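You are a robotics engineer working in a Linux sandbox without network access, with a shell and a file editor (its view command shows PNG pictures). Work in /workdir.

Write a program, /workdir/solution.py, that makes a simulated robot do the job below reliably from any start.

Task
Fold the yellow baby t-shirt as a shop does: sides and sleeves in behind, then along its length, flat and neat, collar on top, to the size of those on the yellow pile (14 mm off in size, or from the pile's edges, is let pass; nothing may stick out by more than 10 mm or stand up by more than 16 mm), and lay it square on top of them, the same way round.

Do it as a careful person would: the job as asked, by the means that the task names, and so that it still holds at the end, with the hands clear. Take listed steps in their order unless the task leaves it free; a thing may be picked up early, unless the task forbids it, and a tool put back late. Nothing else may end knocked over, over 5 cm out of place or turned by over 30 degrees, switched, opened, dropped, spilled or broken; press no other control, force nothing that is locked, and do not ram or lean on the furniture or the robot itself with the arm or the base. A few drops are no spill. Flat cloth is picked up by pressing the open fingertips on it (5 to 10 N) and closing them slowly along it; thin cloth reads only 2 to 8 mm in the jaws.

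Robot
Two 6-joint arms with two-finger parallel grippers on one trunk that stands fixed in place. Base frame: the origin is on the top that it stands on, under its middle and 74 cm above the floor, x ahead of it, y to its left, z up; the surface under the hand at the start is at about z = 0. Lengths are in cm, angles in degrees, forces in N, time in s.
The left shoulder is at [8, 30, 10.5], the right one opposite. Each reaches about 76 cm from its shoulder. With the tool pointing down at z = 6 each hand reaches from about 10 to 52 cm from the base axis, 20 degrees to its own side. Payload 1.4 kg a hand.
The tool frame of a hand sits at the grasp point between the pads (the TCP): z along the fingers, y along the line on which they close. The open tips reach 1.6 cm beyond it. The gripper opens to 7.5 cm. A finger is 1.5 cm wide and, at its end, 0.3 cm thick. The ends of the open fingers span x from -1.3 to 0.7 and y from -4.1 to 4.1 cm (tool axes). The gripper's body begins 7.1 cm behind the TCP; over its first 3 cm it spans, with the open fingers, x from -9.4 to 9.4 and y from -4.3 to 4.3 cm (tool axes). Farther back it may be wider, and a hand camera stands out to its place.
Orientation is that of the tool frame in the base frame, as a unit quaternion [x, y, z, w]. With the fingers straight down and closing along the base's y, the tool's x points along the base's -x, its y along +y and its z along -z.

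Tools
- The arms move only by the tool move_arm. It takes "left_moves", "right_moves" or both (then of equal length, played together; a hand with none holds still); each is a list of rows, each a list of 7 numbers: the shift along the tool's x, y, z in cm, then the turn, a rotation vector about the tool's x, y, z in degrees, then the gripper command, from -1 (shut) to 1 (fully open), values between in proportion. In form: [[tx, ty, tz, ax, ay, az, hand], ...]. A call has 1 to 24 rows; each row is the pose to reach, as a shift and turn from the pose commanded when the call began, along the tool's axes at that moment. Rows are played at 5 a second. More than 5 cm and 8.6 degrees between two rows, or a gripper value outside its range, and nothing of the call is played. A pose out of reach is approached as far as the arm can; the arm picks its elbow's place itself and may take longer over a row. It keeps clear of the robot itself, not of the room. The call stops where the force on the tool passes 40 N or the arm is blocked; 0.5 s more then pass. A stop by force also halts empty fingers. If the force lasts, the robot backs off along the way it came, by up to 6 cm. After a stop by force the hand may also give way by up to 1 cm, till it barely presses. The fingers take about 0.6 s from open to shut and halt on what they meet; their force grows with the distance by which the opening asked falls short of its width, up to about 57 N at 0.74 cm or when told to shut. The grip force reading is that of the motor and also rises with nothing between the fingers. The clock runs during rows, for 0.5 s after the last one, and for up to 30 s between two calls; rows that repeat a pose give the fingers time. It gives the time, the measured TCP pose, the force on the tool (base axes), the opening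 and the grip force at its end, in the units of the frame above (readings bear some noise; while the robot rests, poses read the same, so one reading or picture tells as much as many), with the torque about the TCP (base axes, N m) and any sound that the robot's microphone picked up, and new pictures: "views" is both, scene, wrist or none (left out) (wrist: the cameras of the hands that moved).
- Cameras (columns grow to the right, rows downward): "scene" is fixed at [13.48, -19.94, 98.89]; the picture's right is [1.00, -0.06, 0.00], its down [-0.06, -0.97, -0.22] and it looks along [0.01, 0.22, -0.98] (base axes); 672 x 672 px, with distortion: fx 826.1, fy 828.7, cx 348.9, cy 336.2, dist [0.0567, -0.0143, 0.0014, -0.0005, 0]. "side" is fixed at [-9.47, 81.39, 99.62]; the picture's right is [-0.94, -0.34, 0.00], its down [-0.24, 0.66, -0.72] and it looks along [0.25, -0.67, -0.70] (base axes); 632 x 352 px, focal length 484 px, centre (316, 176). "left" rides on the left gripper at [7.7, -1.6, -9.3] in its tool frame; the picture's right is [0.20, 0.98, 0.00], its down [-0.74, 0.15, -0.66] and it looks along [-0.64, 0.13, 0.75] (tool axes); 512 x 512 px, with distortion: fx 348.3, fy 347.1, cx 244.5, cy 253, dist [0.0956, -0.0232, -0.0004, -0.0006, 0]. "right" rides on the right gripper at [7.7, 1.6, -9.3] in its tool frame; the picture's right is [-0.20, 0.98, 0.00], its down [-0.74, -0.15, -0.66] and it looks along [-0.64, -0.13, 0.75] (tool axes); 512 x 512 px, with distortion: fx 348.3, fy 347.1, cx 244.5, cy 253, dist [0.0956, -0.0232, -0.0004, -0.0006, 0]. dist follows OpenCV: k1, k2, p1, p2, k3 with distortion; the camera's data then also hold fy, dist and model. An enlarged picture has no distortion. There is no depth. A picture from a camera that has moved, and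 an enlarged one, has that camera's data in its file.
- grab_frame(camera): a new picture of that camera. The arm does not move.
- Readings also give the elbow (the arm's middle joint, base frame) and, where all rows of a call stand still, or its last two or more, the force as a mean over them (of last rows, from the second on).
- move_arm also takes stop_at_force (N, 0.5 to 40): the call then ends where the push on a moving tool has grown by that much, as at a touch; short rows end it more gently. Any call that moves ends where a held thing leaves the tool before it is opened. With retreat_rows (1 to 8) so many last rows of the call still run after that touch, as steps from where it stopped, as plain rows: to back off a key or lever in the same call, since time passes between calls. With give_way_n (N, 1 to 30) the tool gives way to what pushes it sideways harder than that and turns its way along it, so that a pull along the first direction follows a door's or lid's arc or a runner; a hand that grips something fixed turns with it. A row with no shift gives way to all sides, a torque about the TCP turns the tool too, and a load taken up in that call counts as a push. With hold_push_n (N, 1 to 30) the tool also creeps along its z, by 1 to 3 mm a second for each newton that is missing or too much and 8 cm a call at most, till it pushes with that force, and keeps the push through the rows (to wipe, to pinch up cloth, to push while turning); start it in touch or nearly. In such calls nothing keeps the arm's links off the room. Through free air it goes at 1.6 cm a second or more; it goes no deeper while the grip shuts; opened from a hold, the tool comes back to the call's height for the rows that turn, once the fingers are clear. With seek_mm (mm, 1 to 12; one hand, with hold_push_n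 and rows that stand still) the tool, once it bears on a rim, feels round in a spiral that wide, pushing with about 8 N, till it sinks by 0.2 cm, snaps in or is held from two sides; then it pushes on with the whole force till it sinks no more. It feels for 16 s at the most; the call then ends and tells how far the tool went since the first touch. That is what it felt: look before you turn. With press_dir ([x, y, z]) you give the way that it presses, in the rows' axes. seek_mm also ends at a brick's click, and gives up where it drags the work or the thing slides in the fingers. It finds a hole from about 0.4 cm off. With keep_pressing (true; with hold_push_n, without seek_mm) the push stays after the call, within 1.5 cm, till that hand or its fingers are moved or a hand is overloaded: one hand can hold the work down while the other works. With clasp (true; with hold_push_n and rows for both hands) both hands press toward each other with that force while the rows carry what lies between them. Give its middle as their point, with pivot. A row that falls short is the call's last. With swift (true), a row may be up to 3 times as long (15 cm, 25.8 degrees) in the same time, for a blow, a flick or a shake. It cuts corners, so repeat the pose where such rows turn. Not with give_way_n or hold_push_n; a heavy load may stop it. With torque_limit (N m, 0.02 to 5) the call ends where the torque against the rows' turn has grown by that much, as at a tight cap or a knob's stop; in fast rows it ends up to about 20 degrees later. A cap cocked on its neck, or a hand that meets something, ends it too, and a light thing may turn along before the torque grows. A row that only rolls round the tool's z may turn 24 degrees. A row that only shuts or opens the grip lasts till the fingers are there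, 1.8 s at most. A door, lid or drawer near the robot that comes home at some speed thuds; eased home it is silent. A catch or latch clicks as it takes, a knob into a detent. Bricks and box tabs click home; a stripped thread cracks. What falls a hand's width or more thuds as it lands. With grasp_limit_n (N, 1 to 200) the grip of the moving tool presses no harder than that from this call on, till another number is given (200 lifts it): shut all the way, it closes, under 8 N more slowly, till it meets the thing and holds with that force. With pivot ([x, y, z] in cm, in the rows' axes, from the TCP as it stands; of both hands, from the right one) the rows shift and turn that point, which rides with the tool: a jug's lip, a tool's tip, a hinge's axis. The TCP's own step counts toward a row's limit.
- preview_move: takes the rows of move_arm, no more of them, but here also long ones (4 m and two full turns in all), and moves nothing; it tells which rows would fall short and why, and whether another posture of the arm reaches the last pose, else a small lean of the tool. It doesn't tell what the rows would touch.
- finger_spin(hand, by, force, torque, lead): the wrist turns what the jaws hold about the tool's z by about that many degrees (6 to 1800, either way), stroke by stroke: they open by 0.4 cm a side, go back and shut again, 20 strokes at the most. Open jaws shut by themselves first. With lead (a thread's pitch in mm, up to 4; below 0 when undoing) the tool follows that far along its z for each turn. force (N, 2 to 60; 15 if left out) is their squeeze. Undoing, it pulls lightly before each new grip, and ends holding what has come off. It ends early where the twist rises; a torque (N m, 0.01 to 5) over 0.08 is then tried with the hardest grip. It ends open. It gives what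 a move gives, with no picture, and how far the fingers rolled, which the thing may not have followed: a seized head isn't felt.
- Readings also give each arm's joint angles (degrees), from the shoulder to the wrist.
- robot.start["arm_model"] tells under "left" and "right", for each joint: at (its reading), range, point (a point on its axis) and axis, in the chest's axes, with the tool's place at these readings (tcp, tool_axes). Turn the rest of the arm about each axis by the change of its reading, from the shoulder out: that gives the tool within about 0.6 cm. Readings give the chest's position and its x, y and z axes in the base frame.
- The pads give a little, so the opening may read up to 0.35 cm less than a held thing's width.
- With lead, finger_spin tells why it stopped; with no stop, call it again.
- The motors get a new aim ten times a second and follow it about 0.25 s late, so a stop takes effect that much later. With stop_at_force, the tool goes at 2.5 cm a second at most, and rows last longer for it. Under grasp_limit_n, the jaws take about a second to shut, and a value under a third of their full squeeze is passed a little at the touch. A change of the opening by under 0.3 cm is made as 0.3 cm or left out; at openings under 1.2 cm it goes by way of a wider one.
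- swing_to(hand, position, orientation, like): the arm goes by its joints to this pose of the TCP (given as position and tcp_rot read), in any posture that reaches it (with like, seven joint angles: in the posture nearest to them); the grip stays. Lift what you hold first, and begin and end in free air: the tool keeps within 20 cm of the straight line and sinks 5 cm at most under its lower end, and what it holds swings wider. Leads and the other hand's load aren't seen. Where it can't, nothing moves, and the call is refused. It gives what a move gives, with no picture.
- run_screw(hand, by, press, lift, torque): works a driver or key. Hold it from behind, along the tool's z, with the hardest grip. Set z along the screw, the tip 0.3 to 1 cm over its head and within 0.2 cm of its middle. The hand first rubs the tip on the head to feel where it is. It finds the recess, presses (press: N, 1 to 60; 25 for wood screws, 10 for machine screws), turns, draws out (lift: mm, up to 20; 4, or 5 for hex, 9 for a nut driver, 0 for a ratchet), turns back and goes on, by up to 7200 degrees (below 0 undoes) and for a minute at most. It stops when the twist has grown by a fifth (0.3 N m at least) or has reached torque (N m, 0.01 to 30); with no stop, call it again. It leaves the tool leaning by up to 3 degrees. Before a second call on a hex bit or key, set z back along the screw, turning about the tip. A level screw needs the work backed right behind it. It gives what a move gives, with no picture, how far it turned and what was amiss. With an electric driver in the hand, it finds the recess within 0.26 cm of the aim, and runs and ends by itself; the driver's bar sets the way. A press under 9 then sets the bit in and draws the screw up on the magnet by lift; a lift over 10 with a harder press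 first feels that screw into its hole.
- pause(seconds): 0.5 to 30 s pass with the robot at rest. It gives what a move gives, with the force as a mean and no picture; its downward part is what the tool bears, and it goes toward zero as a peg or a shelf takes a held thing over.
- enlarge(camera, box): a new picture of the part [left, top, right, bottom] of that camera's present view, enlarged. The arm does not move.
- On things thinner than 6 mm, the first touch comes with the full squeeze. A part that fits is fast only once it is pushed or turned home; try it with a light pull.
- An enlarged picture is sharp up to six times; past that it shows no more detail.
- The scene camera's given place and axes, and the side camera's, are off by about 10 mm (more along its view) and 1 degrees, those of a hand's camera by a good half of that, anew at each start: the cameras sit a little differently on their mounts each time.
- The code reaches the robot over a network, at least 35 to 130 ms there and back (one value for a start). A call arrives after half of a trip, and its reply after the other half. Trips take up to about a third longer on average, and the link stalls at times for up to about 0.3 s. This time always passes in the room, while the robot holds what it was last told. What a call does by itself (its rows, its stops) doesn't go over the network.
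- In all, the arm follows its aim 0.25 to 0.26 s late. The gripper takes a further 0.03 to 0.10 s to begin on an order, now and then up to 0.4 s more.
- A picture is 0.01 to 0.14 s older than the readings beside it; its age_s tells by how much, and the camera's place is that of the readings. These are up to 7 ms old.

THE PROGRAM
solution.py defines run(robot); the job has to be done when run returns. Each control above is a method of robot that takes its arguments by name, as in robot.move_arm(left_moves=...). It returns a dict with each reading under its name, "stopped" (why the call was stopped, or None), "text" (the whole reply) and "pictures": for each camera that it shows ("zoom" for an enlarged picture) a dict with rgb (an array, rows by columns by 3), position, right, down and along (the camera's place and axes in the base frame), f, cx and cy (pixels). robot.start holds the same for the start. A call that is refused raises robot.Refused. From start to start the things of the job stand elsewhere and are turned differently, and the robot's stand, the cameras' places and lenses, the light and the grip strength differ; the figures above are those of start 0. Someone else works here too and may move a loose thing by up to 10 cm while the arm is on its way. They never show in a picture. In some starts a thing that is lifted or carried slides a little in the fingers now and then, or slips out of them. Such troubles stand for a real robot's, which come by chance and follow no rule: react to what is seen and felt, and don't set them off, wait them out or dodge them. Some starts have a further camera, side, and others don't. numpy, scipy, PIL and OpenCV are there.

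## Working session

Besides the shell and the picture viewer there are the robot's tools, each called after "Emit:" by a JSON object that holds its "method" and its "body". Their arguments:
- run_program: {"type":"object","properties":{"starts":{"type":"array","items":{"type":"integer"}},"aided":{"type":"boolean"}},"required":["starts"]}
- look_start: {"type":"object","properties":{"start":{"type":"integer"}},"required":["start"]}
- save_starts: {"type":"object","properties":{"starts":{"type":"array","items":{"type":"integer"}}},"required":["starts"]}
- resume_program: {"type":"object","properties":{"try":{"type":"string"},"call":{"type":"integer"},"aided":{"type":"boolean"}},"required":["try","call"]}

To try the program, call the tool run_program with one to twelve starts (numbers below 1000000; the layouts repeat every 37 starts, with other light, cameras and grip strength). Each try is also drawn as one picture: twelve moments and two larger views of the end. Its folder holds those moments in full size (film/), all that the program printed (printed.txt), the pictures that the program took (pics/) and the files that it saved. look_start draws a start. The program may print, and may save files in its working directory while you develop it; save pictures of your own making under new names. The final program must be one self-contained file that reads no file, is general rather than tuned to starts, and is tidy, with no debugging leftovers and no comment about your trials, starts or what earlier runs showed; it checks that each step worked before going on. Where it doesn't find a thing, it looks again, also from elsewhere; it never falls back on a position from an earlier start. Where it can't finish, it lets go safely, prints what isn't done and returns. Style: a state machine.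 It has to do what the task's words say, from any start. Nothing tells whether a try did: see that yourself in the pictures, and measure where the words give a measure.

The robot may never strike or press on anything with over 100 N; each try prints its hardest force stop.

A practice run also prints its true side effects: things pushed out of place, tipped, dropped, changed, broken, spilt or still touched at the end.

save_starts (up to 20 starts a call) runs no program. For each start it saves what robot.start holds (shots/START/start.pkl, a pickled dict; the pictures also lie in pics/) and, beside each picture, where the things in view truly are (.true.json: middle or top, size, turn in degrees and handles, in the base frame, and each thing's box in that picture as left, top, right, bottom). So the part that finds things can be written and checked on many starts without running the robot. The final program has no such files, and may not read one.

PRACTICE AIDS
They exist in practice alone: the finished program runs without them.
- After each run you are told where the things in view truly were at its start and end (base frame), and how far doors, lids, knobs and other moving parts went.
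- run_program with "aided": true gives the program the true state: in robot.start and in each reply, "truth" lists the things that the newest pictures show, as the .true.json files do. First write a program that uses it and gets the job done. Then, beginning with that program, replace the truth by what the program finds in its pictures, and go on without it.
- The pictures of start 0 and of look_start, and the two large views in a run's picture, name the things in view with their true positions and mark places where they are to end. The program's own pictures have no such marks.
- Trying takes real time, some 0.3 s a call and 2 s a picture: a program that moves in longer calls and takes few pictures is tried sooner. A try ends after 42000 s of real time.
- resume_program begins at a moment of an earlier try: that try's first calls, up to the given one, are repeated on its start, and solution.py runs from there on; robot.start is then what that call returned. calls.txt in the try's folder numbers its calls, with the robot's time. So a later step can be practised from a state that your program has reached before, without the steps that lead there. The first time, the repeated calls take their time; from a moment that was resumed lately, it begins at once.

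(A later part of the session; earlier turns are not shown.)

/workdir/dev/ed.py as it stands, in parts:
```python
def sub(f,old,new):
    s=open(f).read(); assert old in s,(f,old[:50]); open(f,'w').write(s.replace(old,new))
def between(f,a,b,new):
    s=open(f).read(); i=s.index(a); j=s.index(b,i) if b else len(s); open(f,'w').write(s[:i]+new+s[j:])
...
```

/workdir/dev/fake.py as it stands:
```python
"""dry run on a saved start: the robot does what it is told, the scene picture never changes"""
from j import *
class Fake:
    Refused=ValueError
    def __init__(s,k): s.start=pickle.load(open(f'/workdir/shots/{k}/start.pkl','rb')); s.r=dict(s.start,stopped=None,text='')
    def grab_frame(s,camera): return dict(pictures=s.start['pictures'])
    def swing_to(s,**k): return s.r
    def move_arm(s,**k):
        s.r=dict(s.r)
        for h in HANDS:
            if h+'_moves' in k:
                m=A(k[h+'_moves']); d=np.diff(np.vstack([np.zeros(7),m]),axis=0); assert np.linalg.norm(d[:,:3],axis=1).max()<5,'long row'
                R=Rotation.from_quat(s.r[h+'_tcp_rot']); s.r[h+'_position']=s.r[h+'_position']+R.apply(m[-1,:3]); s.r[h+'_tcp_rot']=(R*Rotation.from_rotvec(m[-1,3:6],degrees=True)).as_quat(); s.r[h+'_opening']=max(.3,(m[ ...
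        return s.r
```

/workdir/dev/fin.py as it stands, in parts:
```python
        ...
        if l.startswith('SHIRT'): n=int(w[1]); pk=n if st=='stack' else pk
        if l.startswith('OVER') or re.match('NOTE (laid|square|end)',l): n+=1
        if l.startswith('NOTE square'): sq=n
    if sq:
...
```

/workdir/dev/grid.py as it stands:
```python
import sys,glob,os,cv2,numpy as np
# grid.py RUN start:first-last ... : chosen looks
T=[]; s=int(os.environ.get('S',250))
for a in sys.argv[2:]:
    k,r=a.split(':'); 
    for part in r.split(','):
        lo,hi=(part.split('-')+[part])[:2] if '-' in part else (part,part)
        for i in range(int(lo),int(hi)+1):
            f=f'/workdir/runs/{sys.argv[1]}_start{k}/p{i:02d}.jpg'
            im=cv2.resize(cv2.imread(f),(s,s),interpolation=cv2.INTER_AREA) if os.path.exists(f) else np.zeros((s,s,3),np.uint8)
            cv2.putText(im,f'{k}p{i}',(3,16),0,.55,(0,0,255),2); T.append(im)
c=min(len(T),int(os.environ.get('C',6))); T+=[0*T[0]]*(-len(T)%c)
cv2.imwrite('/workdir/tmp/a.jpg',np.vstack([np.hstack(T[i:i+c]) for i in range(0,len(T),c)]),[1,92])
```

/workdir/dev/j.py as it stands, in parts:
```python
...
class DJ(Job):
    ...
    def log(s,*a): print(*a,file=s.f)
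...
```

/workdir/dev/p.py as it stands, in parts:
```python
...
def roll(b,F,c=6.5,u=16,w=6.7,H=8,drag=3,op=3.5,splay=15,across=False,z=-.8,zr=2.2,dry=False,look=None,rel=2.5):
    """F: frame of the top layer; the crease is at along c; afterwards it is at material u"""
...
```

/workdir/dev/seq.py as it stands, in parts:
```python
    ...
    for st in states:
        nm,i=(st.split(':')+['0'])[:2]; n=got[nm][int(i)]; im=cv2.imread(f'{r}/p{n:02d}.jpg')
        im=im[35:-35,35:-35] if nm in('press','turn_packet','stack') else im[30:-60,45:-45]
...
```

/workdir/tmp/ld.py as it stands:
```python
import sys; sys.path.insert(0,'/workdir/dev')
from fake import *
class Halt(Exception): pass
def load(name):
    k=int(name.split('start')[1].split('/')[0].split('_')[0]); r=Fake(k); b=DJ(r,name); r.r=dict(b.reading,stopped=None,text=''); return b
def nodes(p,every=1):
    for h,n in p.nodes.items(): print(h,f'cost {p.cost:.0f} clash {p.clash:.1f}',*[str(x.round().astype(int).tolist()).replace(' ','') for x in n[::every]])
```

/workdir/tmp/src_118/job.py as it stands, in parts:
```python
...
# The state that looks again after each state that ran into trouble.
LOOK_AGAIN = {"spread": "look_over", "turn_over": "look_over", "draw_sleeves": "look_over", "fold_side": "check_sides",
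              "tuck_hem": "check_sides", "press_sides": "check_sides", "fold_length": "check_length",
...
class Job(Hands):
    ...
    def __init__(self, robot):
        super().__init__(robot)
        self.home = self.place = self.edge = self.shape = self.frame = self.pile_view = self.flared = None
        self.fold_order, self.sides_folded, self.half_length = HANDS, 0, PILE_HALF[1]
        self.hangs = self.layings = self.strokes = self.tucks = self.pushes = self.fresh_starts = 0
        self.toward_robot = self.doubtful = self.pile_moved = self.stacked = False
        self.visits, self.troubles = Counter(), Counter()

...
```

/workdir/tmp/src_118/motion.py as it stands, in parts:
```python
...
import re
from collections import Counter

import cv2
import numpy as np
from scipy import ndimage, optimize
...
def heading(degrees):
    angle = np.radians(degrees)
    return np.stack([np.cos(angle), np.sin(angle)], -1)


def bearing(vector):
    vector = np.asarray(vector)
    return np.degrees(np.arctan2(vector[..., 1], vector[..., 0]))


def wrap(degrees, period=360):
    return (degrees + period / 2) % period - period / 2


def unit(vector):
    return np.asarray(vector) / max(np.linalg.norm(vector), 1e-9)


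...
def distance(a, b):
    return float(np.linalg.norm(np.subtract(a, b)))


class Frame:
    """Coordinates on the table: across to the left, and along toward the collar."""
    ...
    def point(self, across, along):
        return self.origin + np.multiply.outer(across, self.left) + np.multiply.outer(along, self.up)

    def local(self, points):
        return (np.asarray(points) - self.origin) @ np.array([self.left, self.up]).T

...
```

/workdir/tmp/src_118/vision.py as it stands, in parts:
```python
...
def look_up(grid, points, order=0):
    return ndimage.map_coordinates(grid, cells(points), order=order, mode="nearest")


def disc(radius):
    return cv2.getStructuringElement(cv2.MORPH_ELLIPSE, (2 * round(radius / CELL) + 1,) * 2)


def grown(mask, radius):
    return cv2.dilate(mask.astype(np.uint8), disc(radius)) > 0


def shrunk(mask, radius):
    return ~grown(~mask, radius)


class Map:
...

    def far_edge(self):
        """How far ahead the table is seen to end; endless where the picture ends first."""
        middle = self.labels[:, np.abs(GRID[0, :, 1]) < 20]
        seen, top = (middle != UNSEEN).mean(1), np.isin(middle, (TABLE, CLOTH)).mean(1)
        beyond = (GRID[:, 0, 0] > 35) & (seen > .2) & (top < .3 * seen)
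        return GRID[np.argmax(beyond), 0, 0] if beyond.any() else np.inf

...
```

View /workdir/tmp/a.jpg

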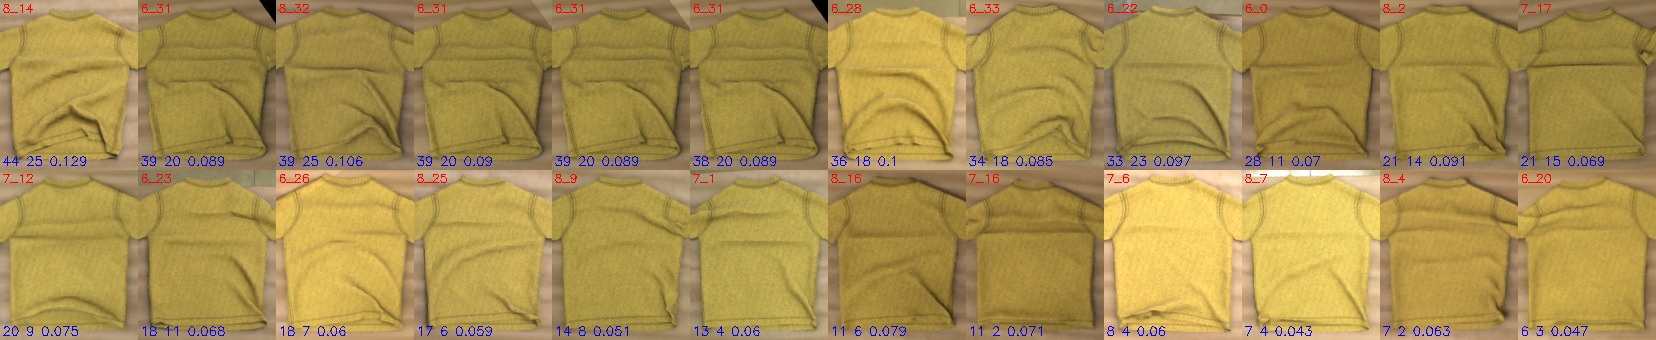

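```bash
cd /workdir && cat > tmp/e27.py <<'E'
from ld import *
import glob,re
def creases(shape,frame,half,low,high,r=.7):
    light=cv2.GaussianBlur(np.log(shape.map.rgb[...,:2].mean(2)+4).astype(np.float32),(0,0),.8)
    dark=cv2.morphologyEx(light,cv2.MORPH_BLACKHAT,disc(r).astype(np.uint8))
    a,l=np.moveaxis(frame.local(GRID),-1,0)
    reg=(np.abs(a)<half)&(l>low)&(l<high)&shrunk(shape.mask,1)
    return [round(float((dark[reg]>t).sum()*CELL**2),1) for t in (.08,.12,.18)]
rows=[]
for pat,reg,box in (('draw_sleeves',(10.5,3.5,17),(35,-2,15)),('stack',(5.5,-7.3,3),(11,-11,9))):
  T=[]
  for f in sorted(glob.glob(f'/workdir/runs/11[5678]_start*/{pat}_*.pkl')):
    d=pickle.load(open(f,'rb'))
    if pat[0]=='d' and d.get('strokes',0): continue
    c=creases(d['shape'],d['frame'],*reg); 
    F=d['frame']; U,L=np.meshgrid(np.linspace(box[0],box[1],170),np.linspace(box[2],-box[2],138),indexing='ij')
    im=np.dstack([look_up(d['shape'].map.rgb[...,i],F.point(L,U),1) for i in (2,1,0)]).copy()
    cv2.putText(im,f.split('/')[3].replace('start','')[2:],(2,12),0,.4,(0,0,255),1); cv2.putText(im,f'{c[0]:.0f} {c[1]:.0f} {c[2]:.0f}',(2,165),0,.42,(255,0,0),1); T.append((c[0],im))
  T.sort(key=lambda t:-t[0]); print(len(T),[t[0] for t in T]); rows.append(np.hstack([t[1] for t in T][:13]))
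cv2.imwrite('/workdir/tmp/a.jpg',np.vstack(rows),[1,92])
E
cd tmp/dry && export PYTHONPATH=$PYTHONPATH:/workdir/tmp && python3 ../e27.py; cd /workdir; for s in 35 7 21 14 4; do awk '/^STATE/{st=$2; n=0} st=="turn_over" && /plan cost/{printf "%s/%s ", substr($2,6), substr($3,7)} st=="turn_over" && /^  #/ && n==0{n=1; match($0,/\|l \[ *[0-9.]+/); a=substr($0,RSTART+4,RLENGTH-4); match($0,/\|r \[ *[0-9.]+/); printf "x=%s,%s ", a, substr($0,RSTART+4,RLENGTH-4)} st=="turn_over" && /TROUBLE|DETOUR/{printf "!%s ", substr($0,1,7)} /^STATE look_over/&&p=="turn_over"{printf "| "} /^STATE/{p=$2}' runs/118_start$s/log.txt; echo; done
```

```text
66 [36.0, 32.9, 28.4, 27.6, 21.4, 20.9, 18.7, 18.5, 17.7, 17.6, 17.2, 16.7, 15.8, 15.2, 15.0, 14.9, 14.6, 14.6, 13.9, 12.8, 12.6, 12.0, 11.8, 11.3, 10.2, 9.9, 9.7, 9.6, 8.9, 8.6, 8.4, 8.0, 7.5, 7.4, 7.1, 6.9, 5.6, 4.4, 4.4, 4.1, 3.8, 3.0, 2.8, 2.6, 2.4, 2.2, 2.2, 2.1, 2.0, 2.0, 1.7, 0.6, 0.4, 0.4, 0.3, 0.2, 0.2, 0.1, 0.0, 0.0, 0.0, 0.0, 0.0, 0.0, 0.0, 0.0]
29 [19.0, 16.8, 16.2, 15.8, 6.6, 5.9, 5.0, 4.8, 2.3, 2.1, 1.4, 0.9, 0.9, 0.5, 0.4, 0.3, 0.3, 0.2, 0.2, 0.2, 0.1, 0.1, 0.1, 0.1, 0.0, 0.0, 0.0, 0.0, 0.0]
23/-1.4 x=40.5, 40.5 17/-1.1 | 46/-1.4 x=13., 12.2 34/-1.5 | 42/-1.4 x=12.8, 13.6 32/-1.3 | 23/-1.1 x=40.5,45.7 14/-1.2 | 39/-0.8 x=13.3, 14.3 29/-0.9 !DETOUR  !DETOUR  !DETOUR  !TROUBLE !DETOUR  | 42/-1.5 x=12.9, 14.1 29/-1.0 | 18/-1.2 x=39.5, 42.8 12/-1.3 | 38/-1.4 x=12.3, 14.5 27/-1.0 | 43/-1.5 x=12.6, 12.9 33/-1.5 | 24/-1.6 x=40.3, 43. 19/-0.8 | 37/-1.3 x=12.4, 14.5 28/-1.3 | 42/-1.5 x=12.5, 13.6 32/-1.3 | 22/-1.2 x=40.7,46.4 11/-1.5 !TROUBLE | 22/-1.4 x=42.4, 41.4 17/-1.6 | 61/-0.2 x=12.7,11.7 45/-0.2 !DETOUR  | 45/-1.3 x=13.1, 13.2 33/-1.3 | 24/-0.9 x=39.6,42.8 19/-1.1 | 44/-0.8 x=12.4, 13.7 33/-0.7 !DETOUR  !DETOUR  !DETOUR  !TROUBLE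 !DETOUR  | 48/-1.1 x=12.2, 13.4 31/-0.8 !TROUBLE 3/-1.3 22/-1.4 x=41.4, 41.2 17/-1.4 | 46/-1.4 x=12.5, 12.3 35/-1.2 3/-1.6 
26/-1.2 x=40.5, 42.2 22/-1.1 | 33/-0.9 x=34.7, 37.1 18/-1.4 | 40/-0.9 x=10.3, 12.1 32/-0.8 | 37/-0.9 x=12.9, 13.7 31/-0.7 | 22/-1.3 x=40.5, 41.1 19/-1.2 | 41/-0.6 x=13.2, 13.2 33/-1.4 | 33/-1.2 x=14.3,15.5 26/-1.5 | 
26/-1.3 x=42.7, 41.6 22/-1.4 | 75/-0.9 x=12.2,10.7 63/-0.9 | 42/-0.3 x=13.8, 14.6 22/-0.9 | 
26/-1.7 x=42.9,40.8 20/-1.5 | 51/-0.1 x=12.9,10.7 61/-0.1 !TROUBLE | 18/-1.2 x=40.4,40.8 14/-1.2 | 18/-0.9 x=43.1, 42.3 13/-0.8 | 
37/-0.7 x=43.1,41.3 27/-0.8 | 23/-1.6 x=41.4, 42.2 18/-1.4 | 28/-1.1 x=41.8,44.9 26/-1.2 | 
```

View /workdir/tmp/a.jpg

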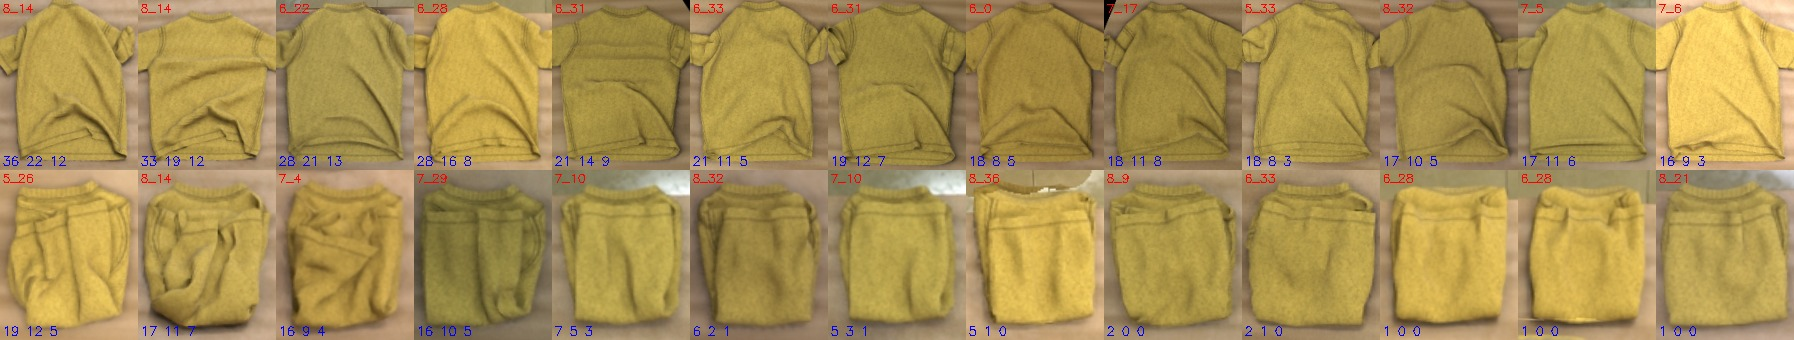

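```bash
cd /workdir && awk '/STATE spread call 164/{c=1} /STATE spread call 186/{c=0} c' runs/118_start7/log.txt | cut -c1-190; awk '/STATE fold_length call 126/{c=1} /STATE check_sides/{c=0} c' runs/118_start36/log.txt | cut -c1-190; grep -h DETOUR runs/118_start35/log.txt | cut -c1-200 | head -5;  S=250 C=7 python3 dev/grid.py 118 7:25-31 32:24-30 14:28-34
```

```text
STATE spread call 164
  plan cost=55 clash=-0.9
  #166 t=422 w=1414 |l [30.6  5.7  2.4] d=[-0.2  0.   0.2] [-15.   0.   0.] o=3.99 f=0.0 |r [30.2 -5.3  2.4] d=[0.1 0.1 0.2] [-83.   0.  32.] o=3.99 f=1.2
REG left [0. 0.] 0
OFFSET left [0. 0.]
REG right [ 0.8 -2.8] 0.34
OFFSET right [0. 0.]
  plan cost=39 clash=-0.9
  #168 t=424 w=1442 |l [30.9  5.4  0.5] d=[-0.1 -0.2  1.3] [-15.   0.   0.] o=3.99 f=9.6 |r [30.8 -4.6  0.7] d=[0.8 0.8 1.5] [-83.   0.  32.] o=3.99 f=6.5
  #169 t=425 w=1458 |l [30.6  4.5  0.5] d=[-0.1 -0.1  1.3] [-15.   0.   0.] o=0.03 f=7.0 |r [31.7 -4.4  0.8] d=[0.6 0.9 1.6] [-83.   0.  32.] o=0.43 f=5.5
  #170 t=426 w=1471 |l [30.5  4.5  0.5] d=[-0.1 -0.2  1.3] [-15.   0.   0.] o=4.03 f=4.8
  #171 t=427 w=1488 |l [30.4  5.1  1.8] d=[-0.4 -0.1 -0.4] [-15.   0.   0.] o=4.03 f=-1.7
  #172 t=429 w=1513 |l [30.5  4.8  0.4] d=[-0.2 -0.1  1.3] [-15.   0.   0.] o=4.03 f=7.9
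  #173 t=430 w=1550 |l [30.4  3.8  0.5] d=[-0.1 -0.1  1.4] [-15.   0.   0.] o=0.17 f=7.5
PINCH calls 5 ('l', 0.17) ('r', 0.43)
  #174 t=444 w=1778 |l [34.7  7.  28.1] d=[0. 0. 0.] [-12.  29. -32.] o=0.07 f=0.8 |r [35.9 -8.7 30.4] d=[0. 0. 0.] [-7. 34. 39.] o=0.36 f=1.4
TROUBLE stopped in row 17 (left hand): the force on the tool changed by as much as was asked; the commanded pose now lies on the row's line, as far along as the tool got
  plan cost=2 clash=-1.6
  #175 t=448 w=1824 |l [30.6 31.2 25.5] d=[0. 0. 0.] [ 22.  31. -33.] o=0.0 f=2.0 |r [34.4 13.8 28.9] d=[0. 0. 0.] [29. 19. 57.] o=0.3 f=3.9
  plan cost=3 clash=-1.6
  #176 t=450 w=1858 |l [27.  35.6 23.5] d=[0. 0. 0.] [ 34.  40. -27.] o=0.0 f=-1.9 |r [30.5 17.  26.9] d=[0. 0. 0.] [45.  8. 55.] o=0.2 f=0.8
STATE look_over call 176
  plan cost=3 clash=-1.7
  #177 t=454 w=1898 |l [25.3 29.3 24.7] d=[0. 0. 0.] [ 37.  36. -27.] o=0.0 f=0.1 |r [36.1  8.2 27.8] d=[0. 0. 0.] [47. -2. 56.] o=0.17 f=-4.1
TROUBLE stopped in row 10 (right hand): the force on the tool passed its limit at 51 N (the readings are from after the stop); the commanded pose is now the measured one
  plan cost=3 clash=-1.2
  #178 t=458 w=1931 |l [15.1 51.2 14.8] d=[0.1 1.2 0.8] [51.  9. 10.] o=0.0 f=0.3 |r [33.  -0.2  3.2] d=[-1.  -0.6  0.2] [47.  8.  8.] o=0.17 f=2.8
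  #179 t=459 w=1944 |l [15.1 51.2 14.7] d=[0.1 1.2 0.7] [51.  9. 10.] o=2.51 f=-1.5 |r [33.  -0.3  3. ] d=[-1.  -0.7  0. ] [47.  8.  8.] o=2.48 f=-0.5
  #180 t=460 w=1954 |r [32.8 -0.7  3.4] d=[-0.9 -0.8 -0.6] [47.  8.  8.] o=2.48 f=-2.3
  #181 t=461 w=1963 |r [32.7 -0.6  7.5] d=[-0.9 -0.7 -0.5] [47.  8.  8.] o=2.48 f=-1.8
STATE look_over call 181
  plan cost=2 clash=-1.2
  #182 t=466 w=1972 |r [ 14.6 -50.7  15.2] d=[-0.4 -0.7  1.2] [ 9.  9. -2.] o=2.48 f=3.9
  plan cost=1 clash=-1.5
  #186 t=473 w=1979 |r [48.6  1.9 11.5] d=[-0.1  0.2 -0.2] [-78.  -1.  28.] o=7.49 f=-3.6
OVER [49.  3.] [48.5  3.8 25.5]
SHIRT 27 212 top=7.2 z=2.3 open=0.24
STATE fold_length call 126
  plan cost=1 clash=-2.5
  #127 t=290 w=1222 |r [ 15.  -50.2  14.1] d=[-0.  -0.2  0.1] [-66.   9.  -2.] o=2.6 f=-0.3
  plan cost=1 clash=-1.5
  #129 t=294 w=1227 |r [45.8 -3.3 16.6] d=[ 0.   0.3 -0.1] [-78.  -1.  28.] o=7.48 f=-4.1
OVER [46. -2.] [45.9 -1.1 30. ]
SHIRT 12 396 top=2.5 z=0.5 open=0.44
hem 28 0 49 -0.2
hem 30 -12 39 -0.1
hem 34 -5 25 -0.2
  plan cost=25 clash=-0.2
  #132 t=312 w=1246 |l [14.9  3.4  3.5] d=[-0.1 -0.  -0.1] [-176.    2.  -34.] o=3.56 f=1.9 |r [15.  -7.   3.5] d=[ 0.2 -0.1 -0. ] [174.   4.  34.] o=3.6 f=-2.1
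  plan cost=2 clash=-1.6
  #134 t=314 w=1254 |l [15.   3.4  1.4] d=[0. 0. 0.] [-176.    2.  -34.] o=3.56 f=1.9 |r [14.9 -7.1  1.4] d=[0. 0. 0.] [174.   4.  34.] o=3.6 f=-1.4
TROUBLE stopped in row 4 (left hand): the force on the tool passed its limit at 40 N (the readings are from after the stop); the commanded pose is now the measured one
  #135 t=316 w=1263 |l [15.   3.4  1.4] d=[0. 0. 0.] [-176.    2.  -34.] o=2.48 f=0.1 |r [14.9 -7.2  1.3] d=[-0.  -0.  -0.1] [174.   4.  34.] o=2.48 f=0.0
  #136 t=316 w=1270 |l [14.9  4.5  2.5] d=[-0.  -0.3  0.1] [-176.    2.  -34.] o=2.48 f=-0.5 |r [14.8 -8.5  2.1] d=[ 0.1  0.  -0.2] [174.   4.  34.] o=2.48 f=-2.2
  #137 t=318 w=1271 |l [14.9  4.9  6.2] d=[-0.   0.1 -0.2] [-176.    2.  -34.] o=2.48 f=-1.7 |r [14.7 -8.5  6.1] d=[-0.   0.  -0.3] [174.   4.  34.] o=2.48 f=-1.0
STATE check_length call 137
  plan cost=4 clash=-2.0
  #139 t=325 w=1277 |l [14.9 50.3 13.9] d=[-0.1  0.3 -0.1] [-9.  9.  2.] o=2.48 f=-0.8 |r [ 15.3 -50.2  13.9] d=[ 0.3 -0.2 -0.1] [ 9.  9. -2.] o=2.48 f=0.4
  plan cost=2 clash=-1.3
  #143 t=332 w=1284 |r [45.8 -3.1 17. ] d=[0.  0.2 0.3] [-78.  -1.  28.] o=7.52 f=-1.9
OVER [46. -1.] [45.9 -0.9 30.4]
SHIRT 14 401 top=2.4 z=0.5 open=0.45
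DETOUR ["right hand out of reach, approached as far as the arm can: row 1 (row 1: the arm would meet the robot's body; short by 0.1 cm and 4.0 degrees)"]
DETOUR ["right hand out of reach, approached as far as the arm can: row 1 (row 1: the arm would meet the robot's body; short by 2.1 cm and 4.0 degrees)"]
DETOUR ["right hand out of reach, approached as far as the arm can: row 1 (row 1: the arm would meet the robot's body; short by 1.8 cm and 2.0 degrees)"]
DETOUR ["right hand out of reach, approached as far as the arm can: row 1 (row 1: the arm would meet the robot's body; short by 0.6 cm and 0.0 degrees)"]
DETOUR ["right hand out of reach, approached as far as the arm can: row 1 (row 1: the arm would meet the robot's body; short by 1.0 cm and 6.0 degrees)"]
```

View /workdir/tmp/a.jpg

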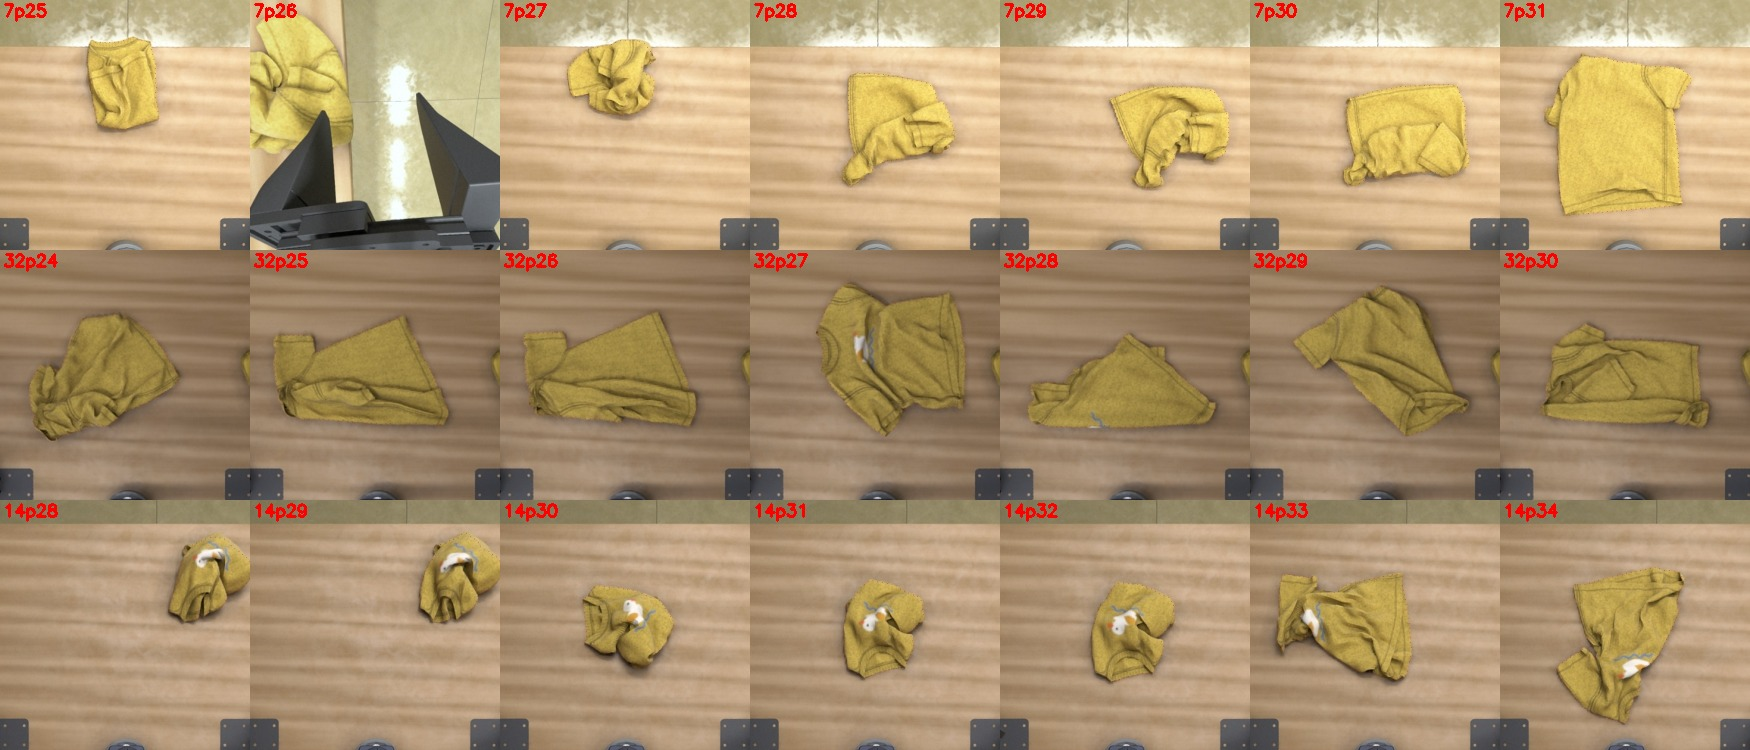

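```bash
cd /workdir && awk '/STATE turn_over call 152/{c=1} /STATE turn_over call 167/{c=0} c' runs/118_start35/log.txt | cut -c1-170 | head -20;  awk '/STATE turn_over call 394/{c=1} /STATE turn_over call 409/{c=0} c' runs/118_start35/log.txt | cut -c1-170 | head -14; awk '/STATE turn_over call 344/{c=1} /STATE turn_over call 358/{c=0} c' runs/118_start35/log.txt | cut -c1-170 | head -14
```

```text
STATE turn_over call 152
  plan cost=39 clash=-0.8
  #154 t=384 w=1611 |l [13.3 10.3  2.4] d=[ 0.1 -0.   0.2] [-87.   0.   0.] o=3.98 f=1.2 |r [ 14.3 -11.5   2.9] d=[-0.1 -0.   0.7] [90. -2. 22.] o=4.0 f=0.4
REG left [ 0.7 -0.5] 0.81
OFFSET left [-0.74  0.51]
REG right [0.2 0.6] 0.7
OFFSET right [0. 0.]
  plan cost=29 clash=-0.9
DETOUR ["right hand out of reach, approached as far as the arm can: row 1 (row 1: the arm would meet the robot's body; short by 0.1 cm and 4.0 degrees)"]
DETOUR ["right hand out of reach, approached as far as the arm can: row 1 (row 1: the arm would meet the robot's body; short by 2.1 cm and 4.0 degrees)"]
DETOUR ["right hand out of reach, approached as far as the arm can: row 1 (row 1: the arm would meet the robot's body; short by 1.8 cm and 2.0 degrees)"]
  #159 t=388 w=1644 |l [12.4 10.8  0.4] d=[ 0.2 -0.   0.9] [-87.   0.   0.] o=3.98 f=9.8 |r [ 14.3 -11.5   2.8] d=[0. 0. 0.] [90. -2. 22.] o=4.0 f=0.8
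TROUBLE a pose is out of reach
  #160 t=390 w=1658 |l [12.7 10.8  0.4] d=[0.4 0.  0.9] [-87.   0.   0.] o=2.49 f=8.3 |r [ 14.3 -11.5   2.8] d=[ 0. -0. -0.] [90. -2. 22.] o=2.5 f=-0.7
DETOUR ["right hand out of reach, approached as far as the arm can: row 1 (row 1: the arm would meet the robot's body; short by 0.6 cm and 0.0 degrees)"]
  #162 t=391 w=1678 |l [12.7 10.9  0.5] d=[0.5 0.1 0. ] [-87.   0.   0.] o=2.48 f=0.1 |r [ 14.3 -11.5   2.8] d=[-0.   0.9 -1. ] [90. -2. 22.] o=2.5 f=0.1
  #163 t=392 w=1687 |l [12.7 11.   4.2] d=[ 0.5  0.2 -0.3] [-87.   0.   0.] o=2.48 f=-1.4 |r [ 14.3 -11.6   6.7] d=[-0.1  0.8 -1.2] [90. -2. 22.] o=2.5 f=-0.7
STATE look_over call 163
  plan cost=3 clash=-1.5
  #164 t=397 w=1692 |l [15.3 50.4 14.1] d=[0.3 0.4 0.1] [-39.   9.   2.] o=2.48 f=-2.8 |r [ 15.1 -49.3  13.1] d=[ 0.1  0.7 -0.9] [39.  9. -2.] o=2.5 f=1.5
STATE turn_over call 394
  plan cost=44 clash=-0.8
  #396 t=1084 w=5141 |l [12.4 10.2  2.4] d=[ 0.1 -0.1  0.2] [-88.   0.  -8.] o=4.04 f=1.6 |r [ 13.7 -10.    2.3] d=[0.1 0.2 0.1] [92.  0. 24.] o=4.0 f=1.9
REG left [0.5 0. ] 0.88
OFFSET left [-0.51 -0.05]
REG right [ 0.5 -2.4] 0.47
OFFSET right [0. 0.]
  plan cost=33 clash=-0.7
DETOUR ["right hand out of reach, approached as far as the arm can: row 3 (row 3: the arm would meet the robot's body; short by 1.0 cm and 0.0 degrees)"]
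DETOUR ["right hand out of reach, approached as far as the arm can: row 1 (row 1: the arm would meet the robot's body; short by 1.6 cm and 0.0 degrees)"]
DETOUR ["right hand out of reach, approached as far as the arm can: row 1 (row 1: the arm would meet the robot's body; short by 1.5 cm and 0.0 degrees)"]
  #401 t=1089 w=5158 |l [11.8 10.3  0.3] d=[ 0.2 -0.1  1.1] [-88.   0.   0.] o=4.04 f=11.5 |r [ 13.7 -10.2   2.1] d=[0. 0. 0.] [92. -0. 24.] o=4.0 f=0.9
TROUBLE a pose is out of reach
  #402 t=1090 w=5163 |l [12.1 10.3  0.3] d=[ 0.4 -0.1  1.1] [-88.   0.   0.] o=2.53 f=8.4 |r [ 13.7 -10.2   2.1] d=[0. 0. 0.] [92. -0. 24.] o=2.5 f=-0.3
STATE turn_over call 344
  plan cost=61 clash=-0.2
  #345 t=923 w=4602 |l [12.7 11.2  2.3] d=[ 0.1 -0.   0.1] [-93.   0.  -8.] o=4.04 f=2.0 |r [11.7 -9.1  3.3] d=[0. 0. 0.] [82. -3. 24.] o=3.98 f=0.0
REG left [0. 0.] 0
OFFSET left [0. 0.]
REG right [-0.2  0.2] 0.76
OFFSET right [0. 0.]
  plan cost=45 clash=-0.2
DETOUR ["right hand out of reach, approached as far as the arm can: row 1 (row 1: the arm would meet the robot's body; short by 1.0 cm and 6.0 degrees)"]
  #348 t=927 w=4624 |l [12.7 11.2  0.3] d=[ 0.2 -0.1  1.1] [-93.   0.  -8.] o=4.04 f=14.8 |r [12.4 -7.7  0.6] d=[0.7 1.5 1.4] [102.  -8.  24.] o=3.96 f=10.5
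  #349 t=928 w=4631 |l [13.3 11.   0.3] d=[-0.1 -0.2  1.1] [-93.   0.  -8.] o=0.23 f=13.9 |r [13.1 -7.4  0.6] d=[0.4 1.8 1.4] [102.  -8.  24.] o=0.23 f=8.3
PINCH calls 1 ('l', 0.23) ('r', 0.23)
  #352 t=943 w=4706 |l [14.3 10.7  1.3] d=[ 0.1 -0.5  0.1] [-90.  10.   0.] o=0.21 f=0.9 |r [ 14.7 -10.5   1.2] d=[ 0.4  0.7 -0. ] [90. -6. 16.] o=0.23 f=0.1
  #353 t=948 w=4727 |l [14.3 10.9  1.2] d=[ 0.2 -0.4  0. ] [-90.  10.   0.] o=2.01 f=-0.9 |r [ 14.7 -10.7   1.2] d=[ 0.4  0.5 -0. ] [90. -6. 16.] o=2.02 f=1.3
```

```bash
cd /workdir && cat > tmp/e28.py <<'E'
from ld import *
import glob,re
T=[]
for r in sorted(glob.glob('/workdir/runs/11[5678]_start*')):
    n=0; pile=None
    for l in open(r+'/log.txt'):
        w=l.split()
        if l.startswith('STATE smooth'): pile=pickle.load(open(f'{r}/smooth_{w[3]}.pkl','rb'))['pile']
        if l.startswith('SHIRT'): n=int(w[1])
        if l.startswith('OVER') or re.match('NOTE (laid|square|end)',l): n+=1
        if l.startswith('NOTE square') or l.startswith('NOTE laid') and '118_start36' in r and n>30:
            im=cv2.imread(f'{r}/p{n:02d}.jpg')[...,::-1]
            rgb=cv2.resize(im,(150,150),interpolation=cv2.INTER_NEAREST)
            U,L=np.meshgrid(np.linspace(15,-15,150),np.linspace(15,-15,150),indexing='ij')
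            a,al=np.moveaxis(Frame((0,0),pile.angle).local(np.dstack([U,L])),-1,0)
            light=cv2.GaussianBlur(np.log(rgb[...,:2].mean(2)+4).astype(np.float32),(0,0),.8)
            red,green,blue=np.log(rgb+4.).transpose(2,0,1)
            reg=(np.abs(a)<5.5)&(al>-6.5)&(al<2.2)
            pale=green-blue<.6*np.median((green-blue)[reg])
            reg&=~grown(pale,.8)
            dark=cv2.morphologyEx(light,cv2.MORPH_BLACKHAT,disc(.7))
            c=[round(float((dark[reg]>t).sum()*CELL**2),1) for t in (.08,.12,.18)]
            o=cv2.resize(im,(300,300),interpolation=cv2.INTER_AREA)[...,::-1].copy(); m=cv2.resize((reg&(dark>.08)).astype(np.uint8),(300,300),interpolation=cv2.INTER_NEAREST)>0; o[m]=(o[m]*.6+(100,0,0)).astype(np.uint8); o=o[50:-50,50:-50].copy()
            cv2.putText(o,r.split('/')[3].replace('start','')[2:]+' '+w[3],(2,12),0,.45,(0,0,255),1); cv2.putText(o,str(c),(2,195),0,.45,(255,0,0),1); T.append((c[0],o))
T.sort(key=lambda t:-t[0]); print([t[0] for t in T]); T=[t[1] for t in T][:18]; T+=[0*T[0]]*(-len(T)%9)
cv2.imwrite('/workdir/tmp/a.jpg',np.vstack([np.hstack(T[i:i+9]) for i in range(0,len(T),9)]),[1,92])
E
cd tmp/dry && export PYTHONPATH=$PYTHONPATH:/workdir/tmp && python3 ../e28.py
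```

```text
[5.6, 5.3, 3.0, 2.7, 2.7, 2.0, 1.9, 1.9, 1.6, 0.9, 0.8, 0.5, 0.4, 0.4, 0.3, 0.2, 0.0, 0.0, 0.0, 0.0, 0.0, 0.0, 0.0]
```

View /workdir/tmp/a.jpg

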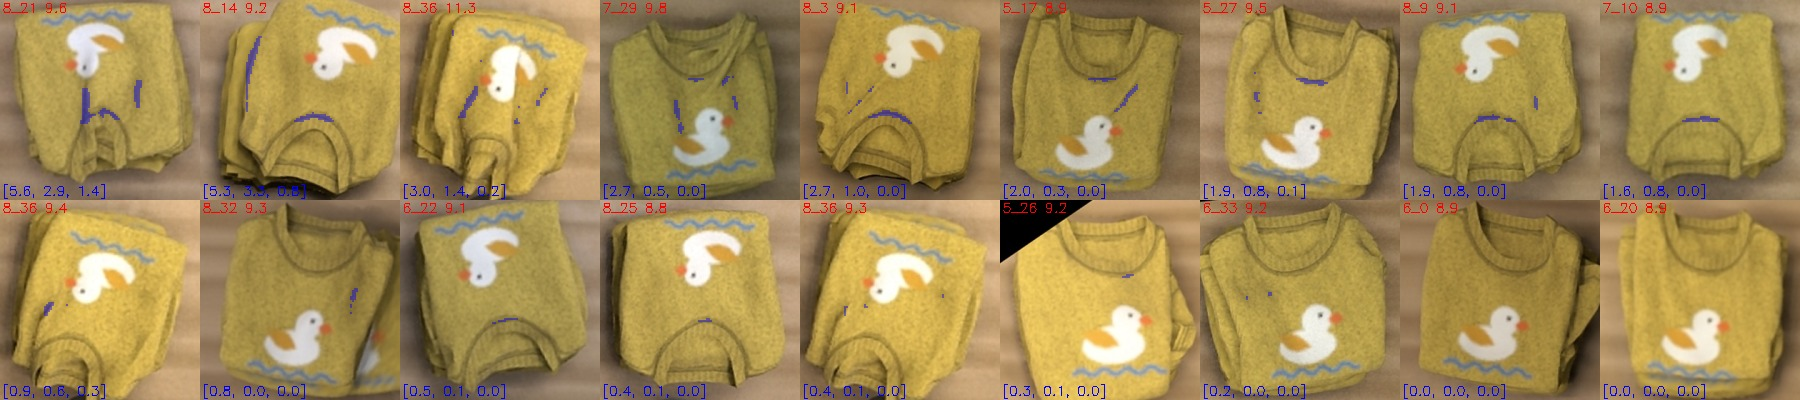

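```bash
cd /workdir && cat dev/ed.py dev/k.py; sed -n 46,68p src/vision.py; sed -n 99,126p src/vision.py; sed -n 310,371p src/vision.py
```

```text
def sub(f,old,new):
    s=open(f).read(); assert old in s,(f,old[:50]); open(f,'w').write(s.replace(old,new))
def between(f,a,b,new):
    s=open(f).read(); i=s.index(a); j=s.index(b,i) if b else len(s); open(f,'w').write(s[:i]+new+s[j:])
M,V,H,J=('/workdir/src/'+n+'.py' for n in('motion','vision','hands','job')); D='/workdir/dev/j.py'
"""flip study"""
from j import *
class Done(Exception): pass
class K(DJ):
    def snap(s,hands,half=14):
        c=np.mean([s.tip(h) for h in hands],0)
        s.n+=1; s.picture(f'p{s.n:02d}',s.scene(),Frame(c[:2],0),13,c[2])
        if s.stop_at is not None and s.last.done>=s.last.marks[s.stop_at]: raise Done
    stop_at=None
    def wr(s,hands=HANDS):
        for h in hands:
            v=View(s.robot.grab_frame(camera=h)['pictures'][h]); m=np.clip(v.pixels(s.tip(h)).astype(int),150,362)
            s.n+=1; cv2.imwrite(f'p{s.n:02d}.jpg',v.rgb[m[1]-150:m[1]+150,m[0]-150:m[0]+150,::-1])
        return other

    def blank(self, frame, half, height):
        """Leave out what a box standing on the table covers in the picture."""
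        steps = np.linspace(-1, 1, 9)
        across, along, up = (a.ravel() for a in np.meshgrid(steps * half[0], steps * half[1], (0, height)))
        points = np.c_[frame.point(across, along), up]
        points = points[(points - self.position) @ self.axes[2] > 2]
        if len(points):
            hull = cv2.convexHull(np.clip(self.pixels(points), -2000, 2000).astype(np.int32))
            cv2.fillConvexPoly(self.labels, hull, GREY)
        return self

    def blank_balls(self, centres, radii):
        for centre, radius in zip(centres, radii):
            depth = (centre - self.position) @ self.axes[2]
            if depth > radius:
                cv2.circle(self.labels, np.clip(self.pixels(centre), -5000, 5000).astype(int).tolist(),
                           int(self.lens[0, 0] * radius / depth), GREY, -1)

    def sees(self, points):
        pixels = self.pixels(points)
        return np.all((pixels > 0) & (pixels < self.rgb.shape[1::-1]))
class Calibration:
    """The scene camera's true place, told by where the robot's own feet show in its picture."""

    def __init__(self, picture):
        given = View(picture)
        grey = ndimage.binary_closing(given.labels == GREY, iterations=4, border_value=1)
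        self.gap = np.where(grey, .5 - ndimage.distance_transform_edt(grey), ndimage.distance_transform_edt(~grey) - .5)
        marks, normals = footprint()
        shifts = np.stack(np.meshgrid(*[np.arange(-6, 6.1, .3)] * 2, [0]), -1).reshape(-1, 1, 3)

        def on_edge(view, points):
            return (self.gaps(view, points + .8 * normals) > 0) & (self.gaps(view, points - .8 * normals) < 0)

        self.change = np.r_[shifts[np.argmax(on_edge(given, marks - shifts).sum(1)), 0], 0, 0, 0]
        for _ in range(3):
            shown = marks[on_edge(given.moved(self.change), marks)]
            self.change = optimize.least_squares(lambda change: np.r_[
                np.arcsinh(self.gaps(given.moved(change), shown)) / 2, change / [1.2, 1.2, 3, 1.2, 1.2, 1.2]],
                self.change).x

    def gaps(self, view, points):
        """Pixels from the edge of something grey, below zero on it."""
        pixels = np.moveaxis(view.pixels(points)[..., ::-1], -1, 0)
        return ndimage.map_coordinates(self.gap, pixels, order=1)

    def view(self, picture):
        return View(picture).moved(self.change)

    def straight_run(self, start, step, longest=10):
        """How far the outline goes on straight from one of its points."""
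        points = np.take(self.outline, start + step * np.arange(2, 4 * longest + 1), axis=0, mode="wrap")
        for count in range(4, len(points)):
            if np.abs((points[:count] - points[0]) @ heading(bearing(points[count] - points[0]) + 90)).max() > .5:
                break
        return (count + 2) / 4

    def cuffs(self):
        """Corners with a stitch line along a short end and a long straight side: (score, corner, end, side)."""
        ring, shade = self.outline, np.log(self.map.rgb[..., :2].sum(2) + 10.)
        bend = wrap(bearing(np.roll(ring, -6, 0) - ring) - bearing(ring - np.roll(ring, 6, 0)))
        found = []
        for i in np.flatnonzero((bend == ndimage.maximum_filter1d(bend, 11, mode="wrap")) & (bend > 40) & self.seen):
            for step in (1, -1):
                end, side = (unit(ring[(i + far) % len(ring)] - ring[(i + near) % len(ring)])
                             for near, far in ((2 * step, 9 * step), (-2 * step, -14 * step)))
                inward = heading(bearing(end) + 90 * step)
                depths, runs = np.meshgrid(np.arange(.5, 2.6, .1), np.arange(.4, 2.2, .2))
                valley = 0
                for skew in (-.25, 0, .25):
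                    spots = (ring[(i + 2 * step) % len(ring)] + runs[..., None] * end
                             + (depths + skew * (runs - 1.3))[..., None] * inward)
                    profile = look_up(shade, spots, 1)
                    dips = np.minimum(profile[:, :-8], profile[:, 8:]) - profile[:, 4:-4]
                    valley = max(valley, np.percentile(dips, 25, axis=0).max())
                score = ((.2 + min(valley / .06, 1)) * (min(self.straight_run(i, -step), 8) / 8) ** 2
                         * (1 if self.straight_run(i, step) < 9 else .3) * (1 if abs(end @ side) < .6 else .3))
                found.append((score, ring[i], end, side))
        return found

    def both_cuffs(self, frame, slack=1.5):
        """The likeliest cuff on each side of a frame, within about slack of the widest place; its left one first."""
        found, pair = self.cuffs(), []
        if not found:
            raise Trouble("the shirt shows no corner")
        for sign in (1, -1):
            widest = (sign * frame.local(self.outline)[:, 0]).max()
            pair.append(max(found, key=lambda c: (c[0] + .1) * np.exp((sign * frame.local(c[1])[0] - widest) / slack)))
        return pair

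    def hung_square(self):
        """Whether a straight hem lies well beyond the line between the two ends, as after hanging from the cuffs."""
        left, right = (self.farthest(heading(way)) for way in (90, -90))
        line, across = Frame((left + right) / 2, bearing(left - right) - 90), np.arange(-6, 7)
        far = np.array([line.local(self.edge(line.point(place, 4), line.up))[1] for place in across])
        return far.min() > 16 and np.ptp(far) < 2.4 and self.reach(line, 1, 8, 30) + self.reach(line, -1, 8, 30) < 26.5

    def fresh_pairs(self):
        """Pairs of one of the two ends along y and another corner, the left one first; chance varies their order."""
        ends, pairs = self.both_cuffs(Frame(self.centre, 0)), []
        line = Frame(ends[0][1], bearing(ends[1][1] - ends[0][1]))
        for corner in self.cuffs():
            apart = [distance(corner[1], end[1]) for end in ends]
            for end, span in zip(ends, apart):
                if min(apart) > 10 and span > 16:
                    worth = np.log(corner[0] + .2) + abs(line.local(corner[1])[0]) / 5 + min(span, 34) / 6
                    pairs.append((worth + np.random.uniform(0, 1.5), sorted((corner, end), key=lambda c: -c[1][1])))
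        return [pair for _, pair in sorted(pairs, key=lambda p: -p[0])][:3] or [ends]


# ---------------------------------------------------------------- fitting outlines
```

```bash
cd /workdir && cat > tmp/x1.py <<'E'
import sys; sys.path.insert(0,'/workdir/dev')
from ed import *
between(V,'    def cuffs(self):','    def both_cuffs','''    def corners(self):
        """Where along the outline it bends outward sharply."""
        ring = self.outline
        bend = wrap(bearing(np.roll(ring, -6, 0) - ring) - bearing(ring - np.roll(ring, 6, 0)))
        return np.flatnonzero((bend == ndimage.maximum_filter1d(bend, 11, mode="wrap")) & (bend > 40) & self.seen)

    def stitching(self, spots):
        """How much darker than its surroundings a line is that crosses most of some rows of points."""
        profile = look_up(self.map.shade, spots, 1)
        return np.percentile(np.minimum(profile[:, :-8], profile[:, 8:]) - profile[:, 4:-4], 25, axis=0).max()

    def hem(self):
        """A frame pointing inward from the middle of a straight, stitched edge as long as the hem, if one shows."""
        found = [(.02, None)]
        for i, j in permutations(self.corners(), 2):
            run = np.arange(i, j + len(self.outline) * (j < i)) % len(self.outline)
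            start, end = self.outline[[i, j]]
            frame = Frame((start + end) / 2, bearing(end - start) + 90)
            if 21.5 < distance(start, end) < 27 and np.abs(frame.local(self.outline[run])[:, 1]).max() < 1.2:
                spots = self.outline[run[8:-8], None] + np.arange(.8, 3.2, .1)[:, None] * frame.up
                found.append((self.stitching(spots), frame))
        self.dbg = max([f[0] for f in found[1:]] or [-1])  # dev
        return max(found, key=lambda f: f[0])[1]

    def cuffs(self):
        """Corners with a stitch line along a short end and a long straight side: (score, corner, end, side)."""
        ring, found = self.outline, []
        depths, runs = np.meshgrid(np.arange(.5, 2.6, .1), np.arange(.4, 2.2, .2))
        for i in self.corners():
            for step in (1, -1):
                end, side = (unit(ring[(i + far) % len(ring)] - ring[(i + near) % len(ring)])
                             for near, far in ((2 * step, 9 * step), (-2 * step, -14 * step)))
                edge, inward = ring[(i + 2 * step) % len(ring)] + runs[..., None] * end, heading(bearing(end) + 90 * step)
                valley = max(self.stitching(edge + (depths + skew * (runs - 1.3))[..., None] * inward) for skew in (-.25, 0, .25))
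                score = ((.2 + np.clip(valley / .06, 0, 1)) * (min(self.straight_run(i, -step), 8) / 8) ** 2
                         * (1 if self.straight_run(i, step) < 9 else .3) * (1 if abs(end @ side) < .6 else .3))
                found.append((score, ring[i], end, side))
        return found

''')
sub(V,'''    def far_edge(self):''','''    @cached_property
    def shade(self):
        return np.log(self.rgb[..., :2].sum(2) + 10.).astype(np.float32)

    def far_edge(self):''')
sub(V,'''    def straight_run(self''','''    def creases(self, frame, half, low, high, lengthwise=False):
        """The area of the dark lines on plain cloth within a box in a frame."""
        kernel = disc(.7)[4:5] if lengthwise else disc(.7)
        dark = cv2.morphologyEx(cv2.GaussianBlur(self.map.shade, (0, 0), .8), cv2.MORPH_BLACKHAT, kernel) > .08
        across, along = np.moveaxis(frame.local(GRID), -1, 0)
        plain = shrunk(self.mask & (self.map.labels == CLOTH), .8)
        return (dark & plain & (np.abs(across) < half) & (along > low) & (along < high)).sum() * CELL ** 2

    def straight_run(self''')
sub(M,'from collections import Counter\n','from collections import Counter\nfrom functools import cached_property\nfrom itertools import permutations\n')
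E
python3 tmp/x1.py; cat > tmp/e29.py <<'E'
from ld import *
import glob,re
print(disc(.7).shape)
T=[]
for f in sorted(glob.glob('/workdir/runs/11[678]_start*/spread_*.pkl')):
    d=pickle.load(open(f,'rb')); sh=d['shape']
    if sh is None or sh.area<330: continue
    h=sh.hem()
    if not d.get('doubtful') and sh.dbg<0: continue
    F=Frame(sh.centre,0); U,L=np.meshgrid(np.linspace(21,-21,128),np.linspace(21,-21,128),indexing='ij')
    im=np.dstack([look_up(sh.map.rgb[...,i],F.point(L,U),1) for i in (2,1,0)]).copy()
    if h:
        p=[tuple(int(v) for v in (21-F.local(h.point(a,b)))*128/42) for a,b in((-11,-1),(11,-1))]; cv2.line(im,*p,(255,0,0),1)
    cv2.putText(im,f.split('/')[3].replace('start','')[2:]+('d' if d.get('doubtful') else ''),(2,10),0,.36,(0,0,255),1); cv2.putText(im,f'{sh.dbg:.3f}',(2,124),0,.4,(255,0,0),1); T.append((sh.dbg,im))
T.sort(key=lambda t:-t[0]); print(len(T)); T=[t[1] for t in T][:84]; T+=[0*T[0]]*(-len(T)%14)
cv2.imwrite('/workdir/tmp/a.jpg',np.vstack([np.hstack(T[i:i+14]) for i in range(0,len(T),14)]),[1,92])
E
cd tmp/dry && export PYTHONPATH=$PYTHONPATH:/workdir/tmp && python3 ../e29.py
```

```text
(7, 7)
70
```

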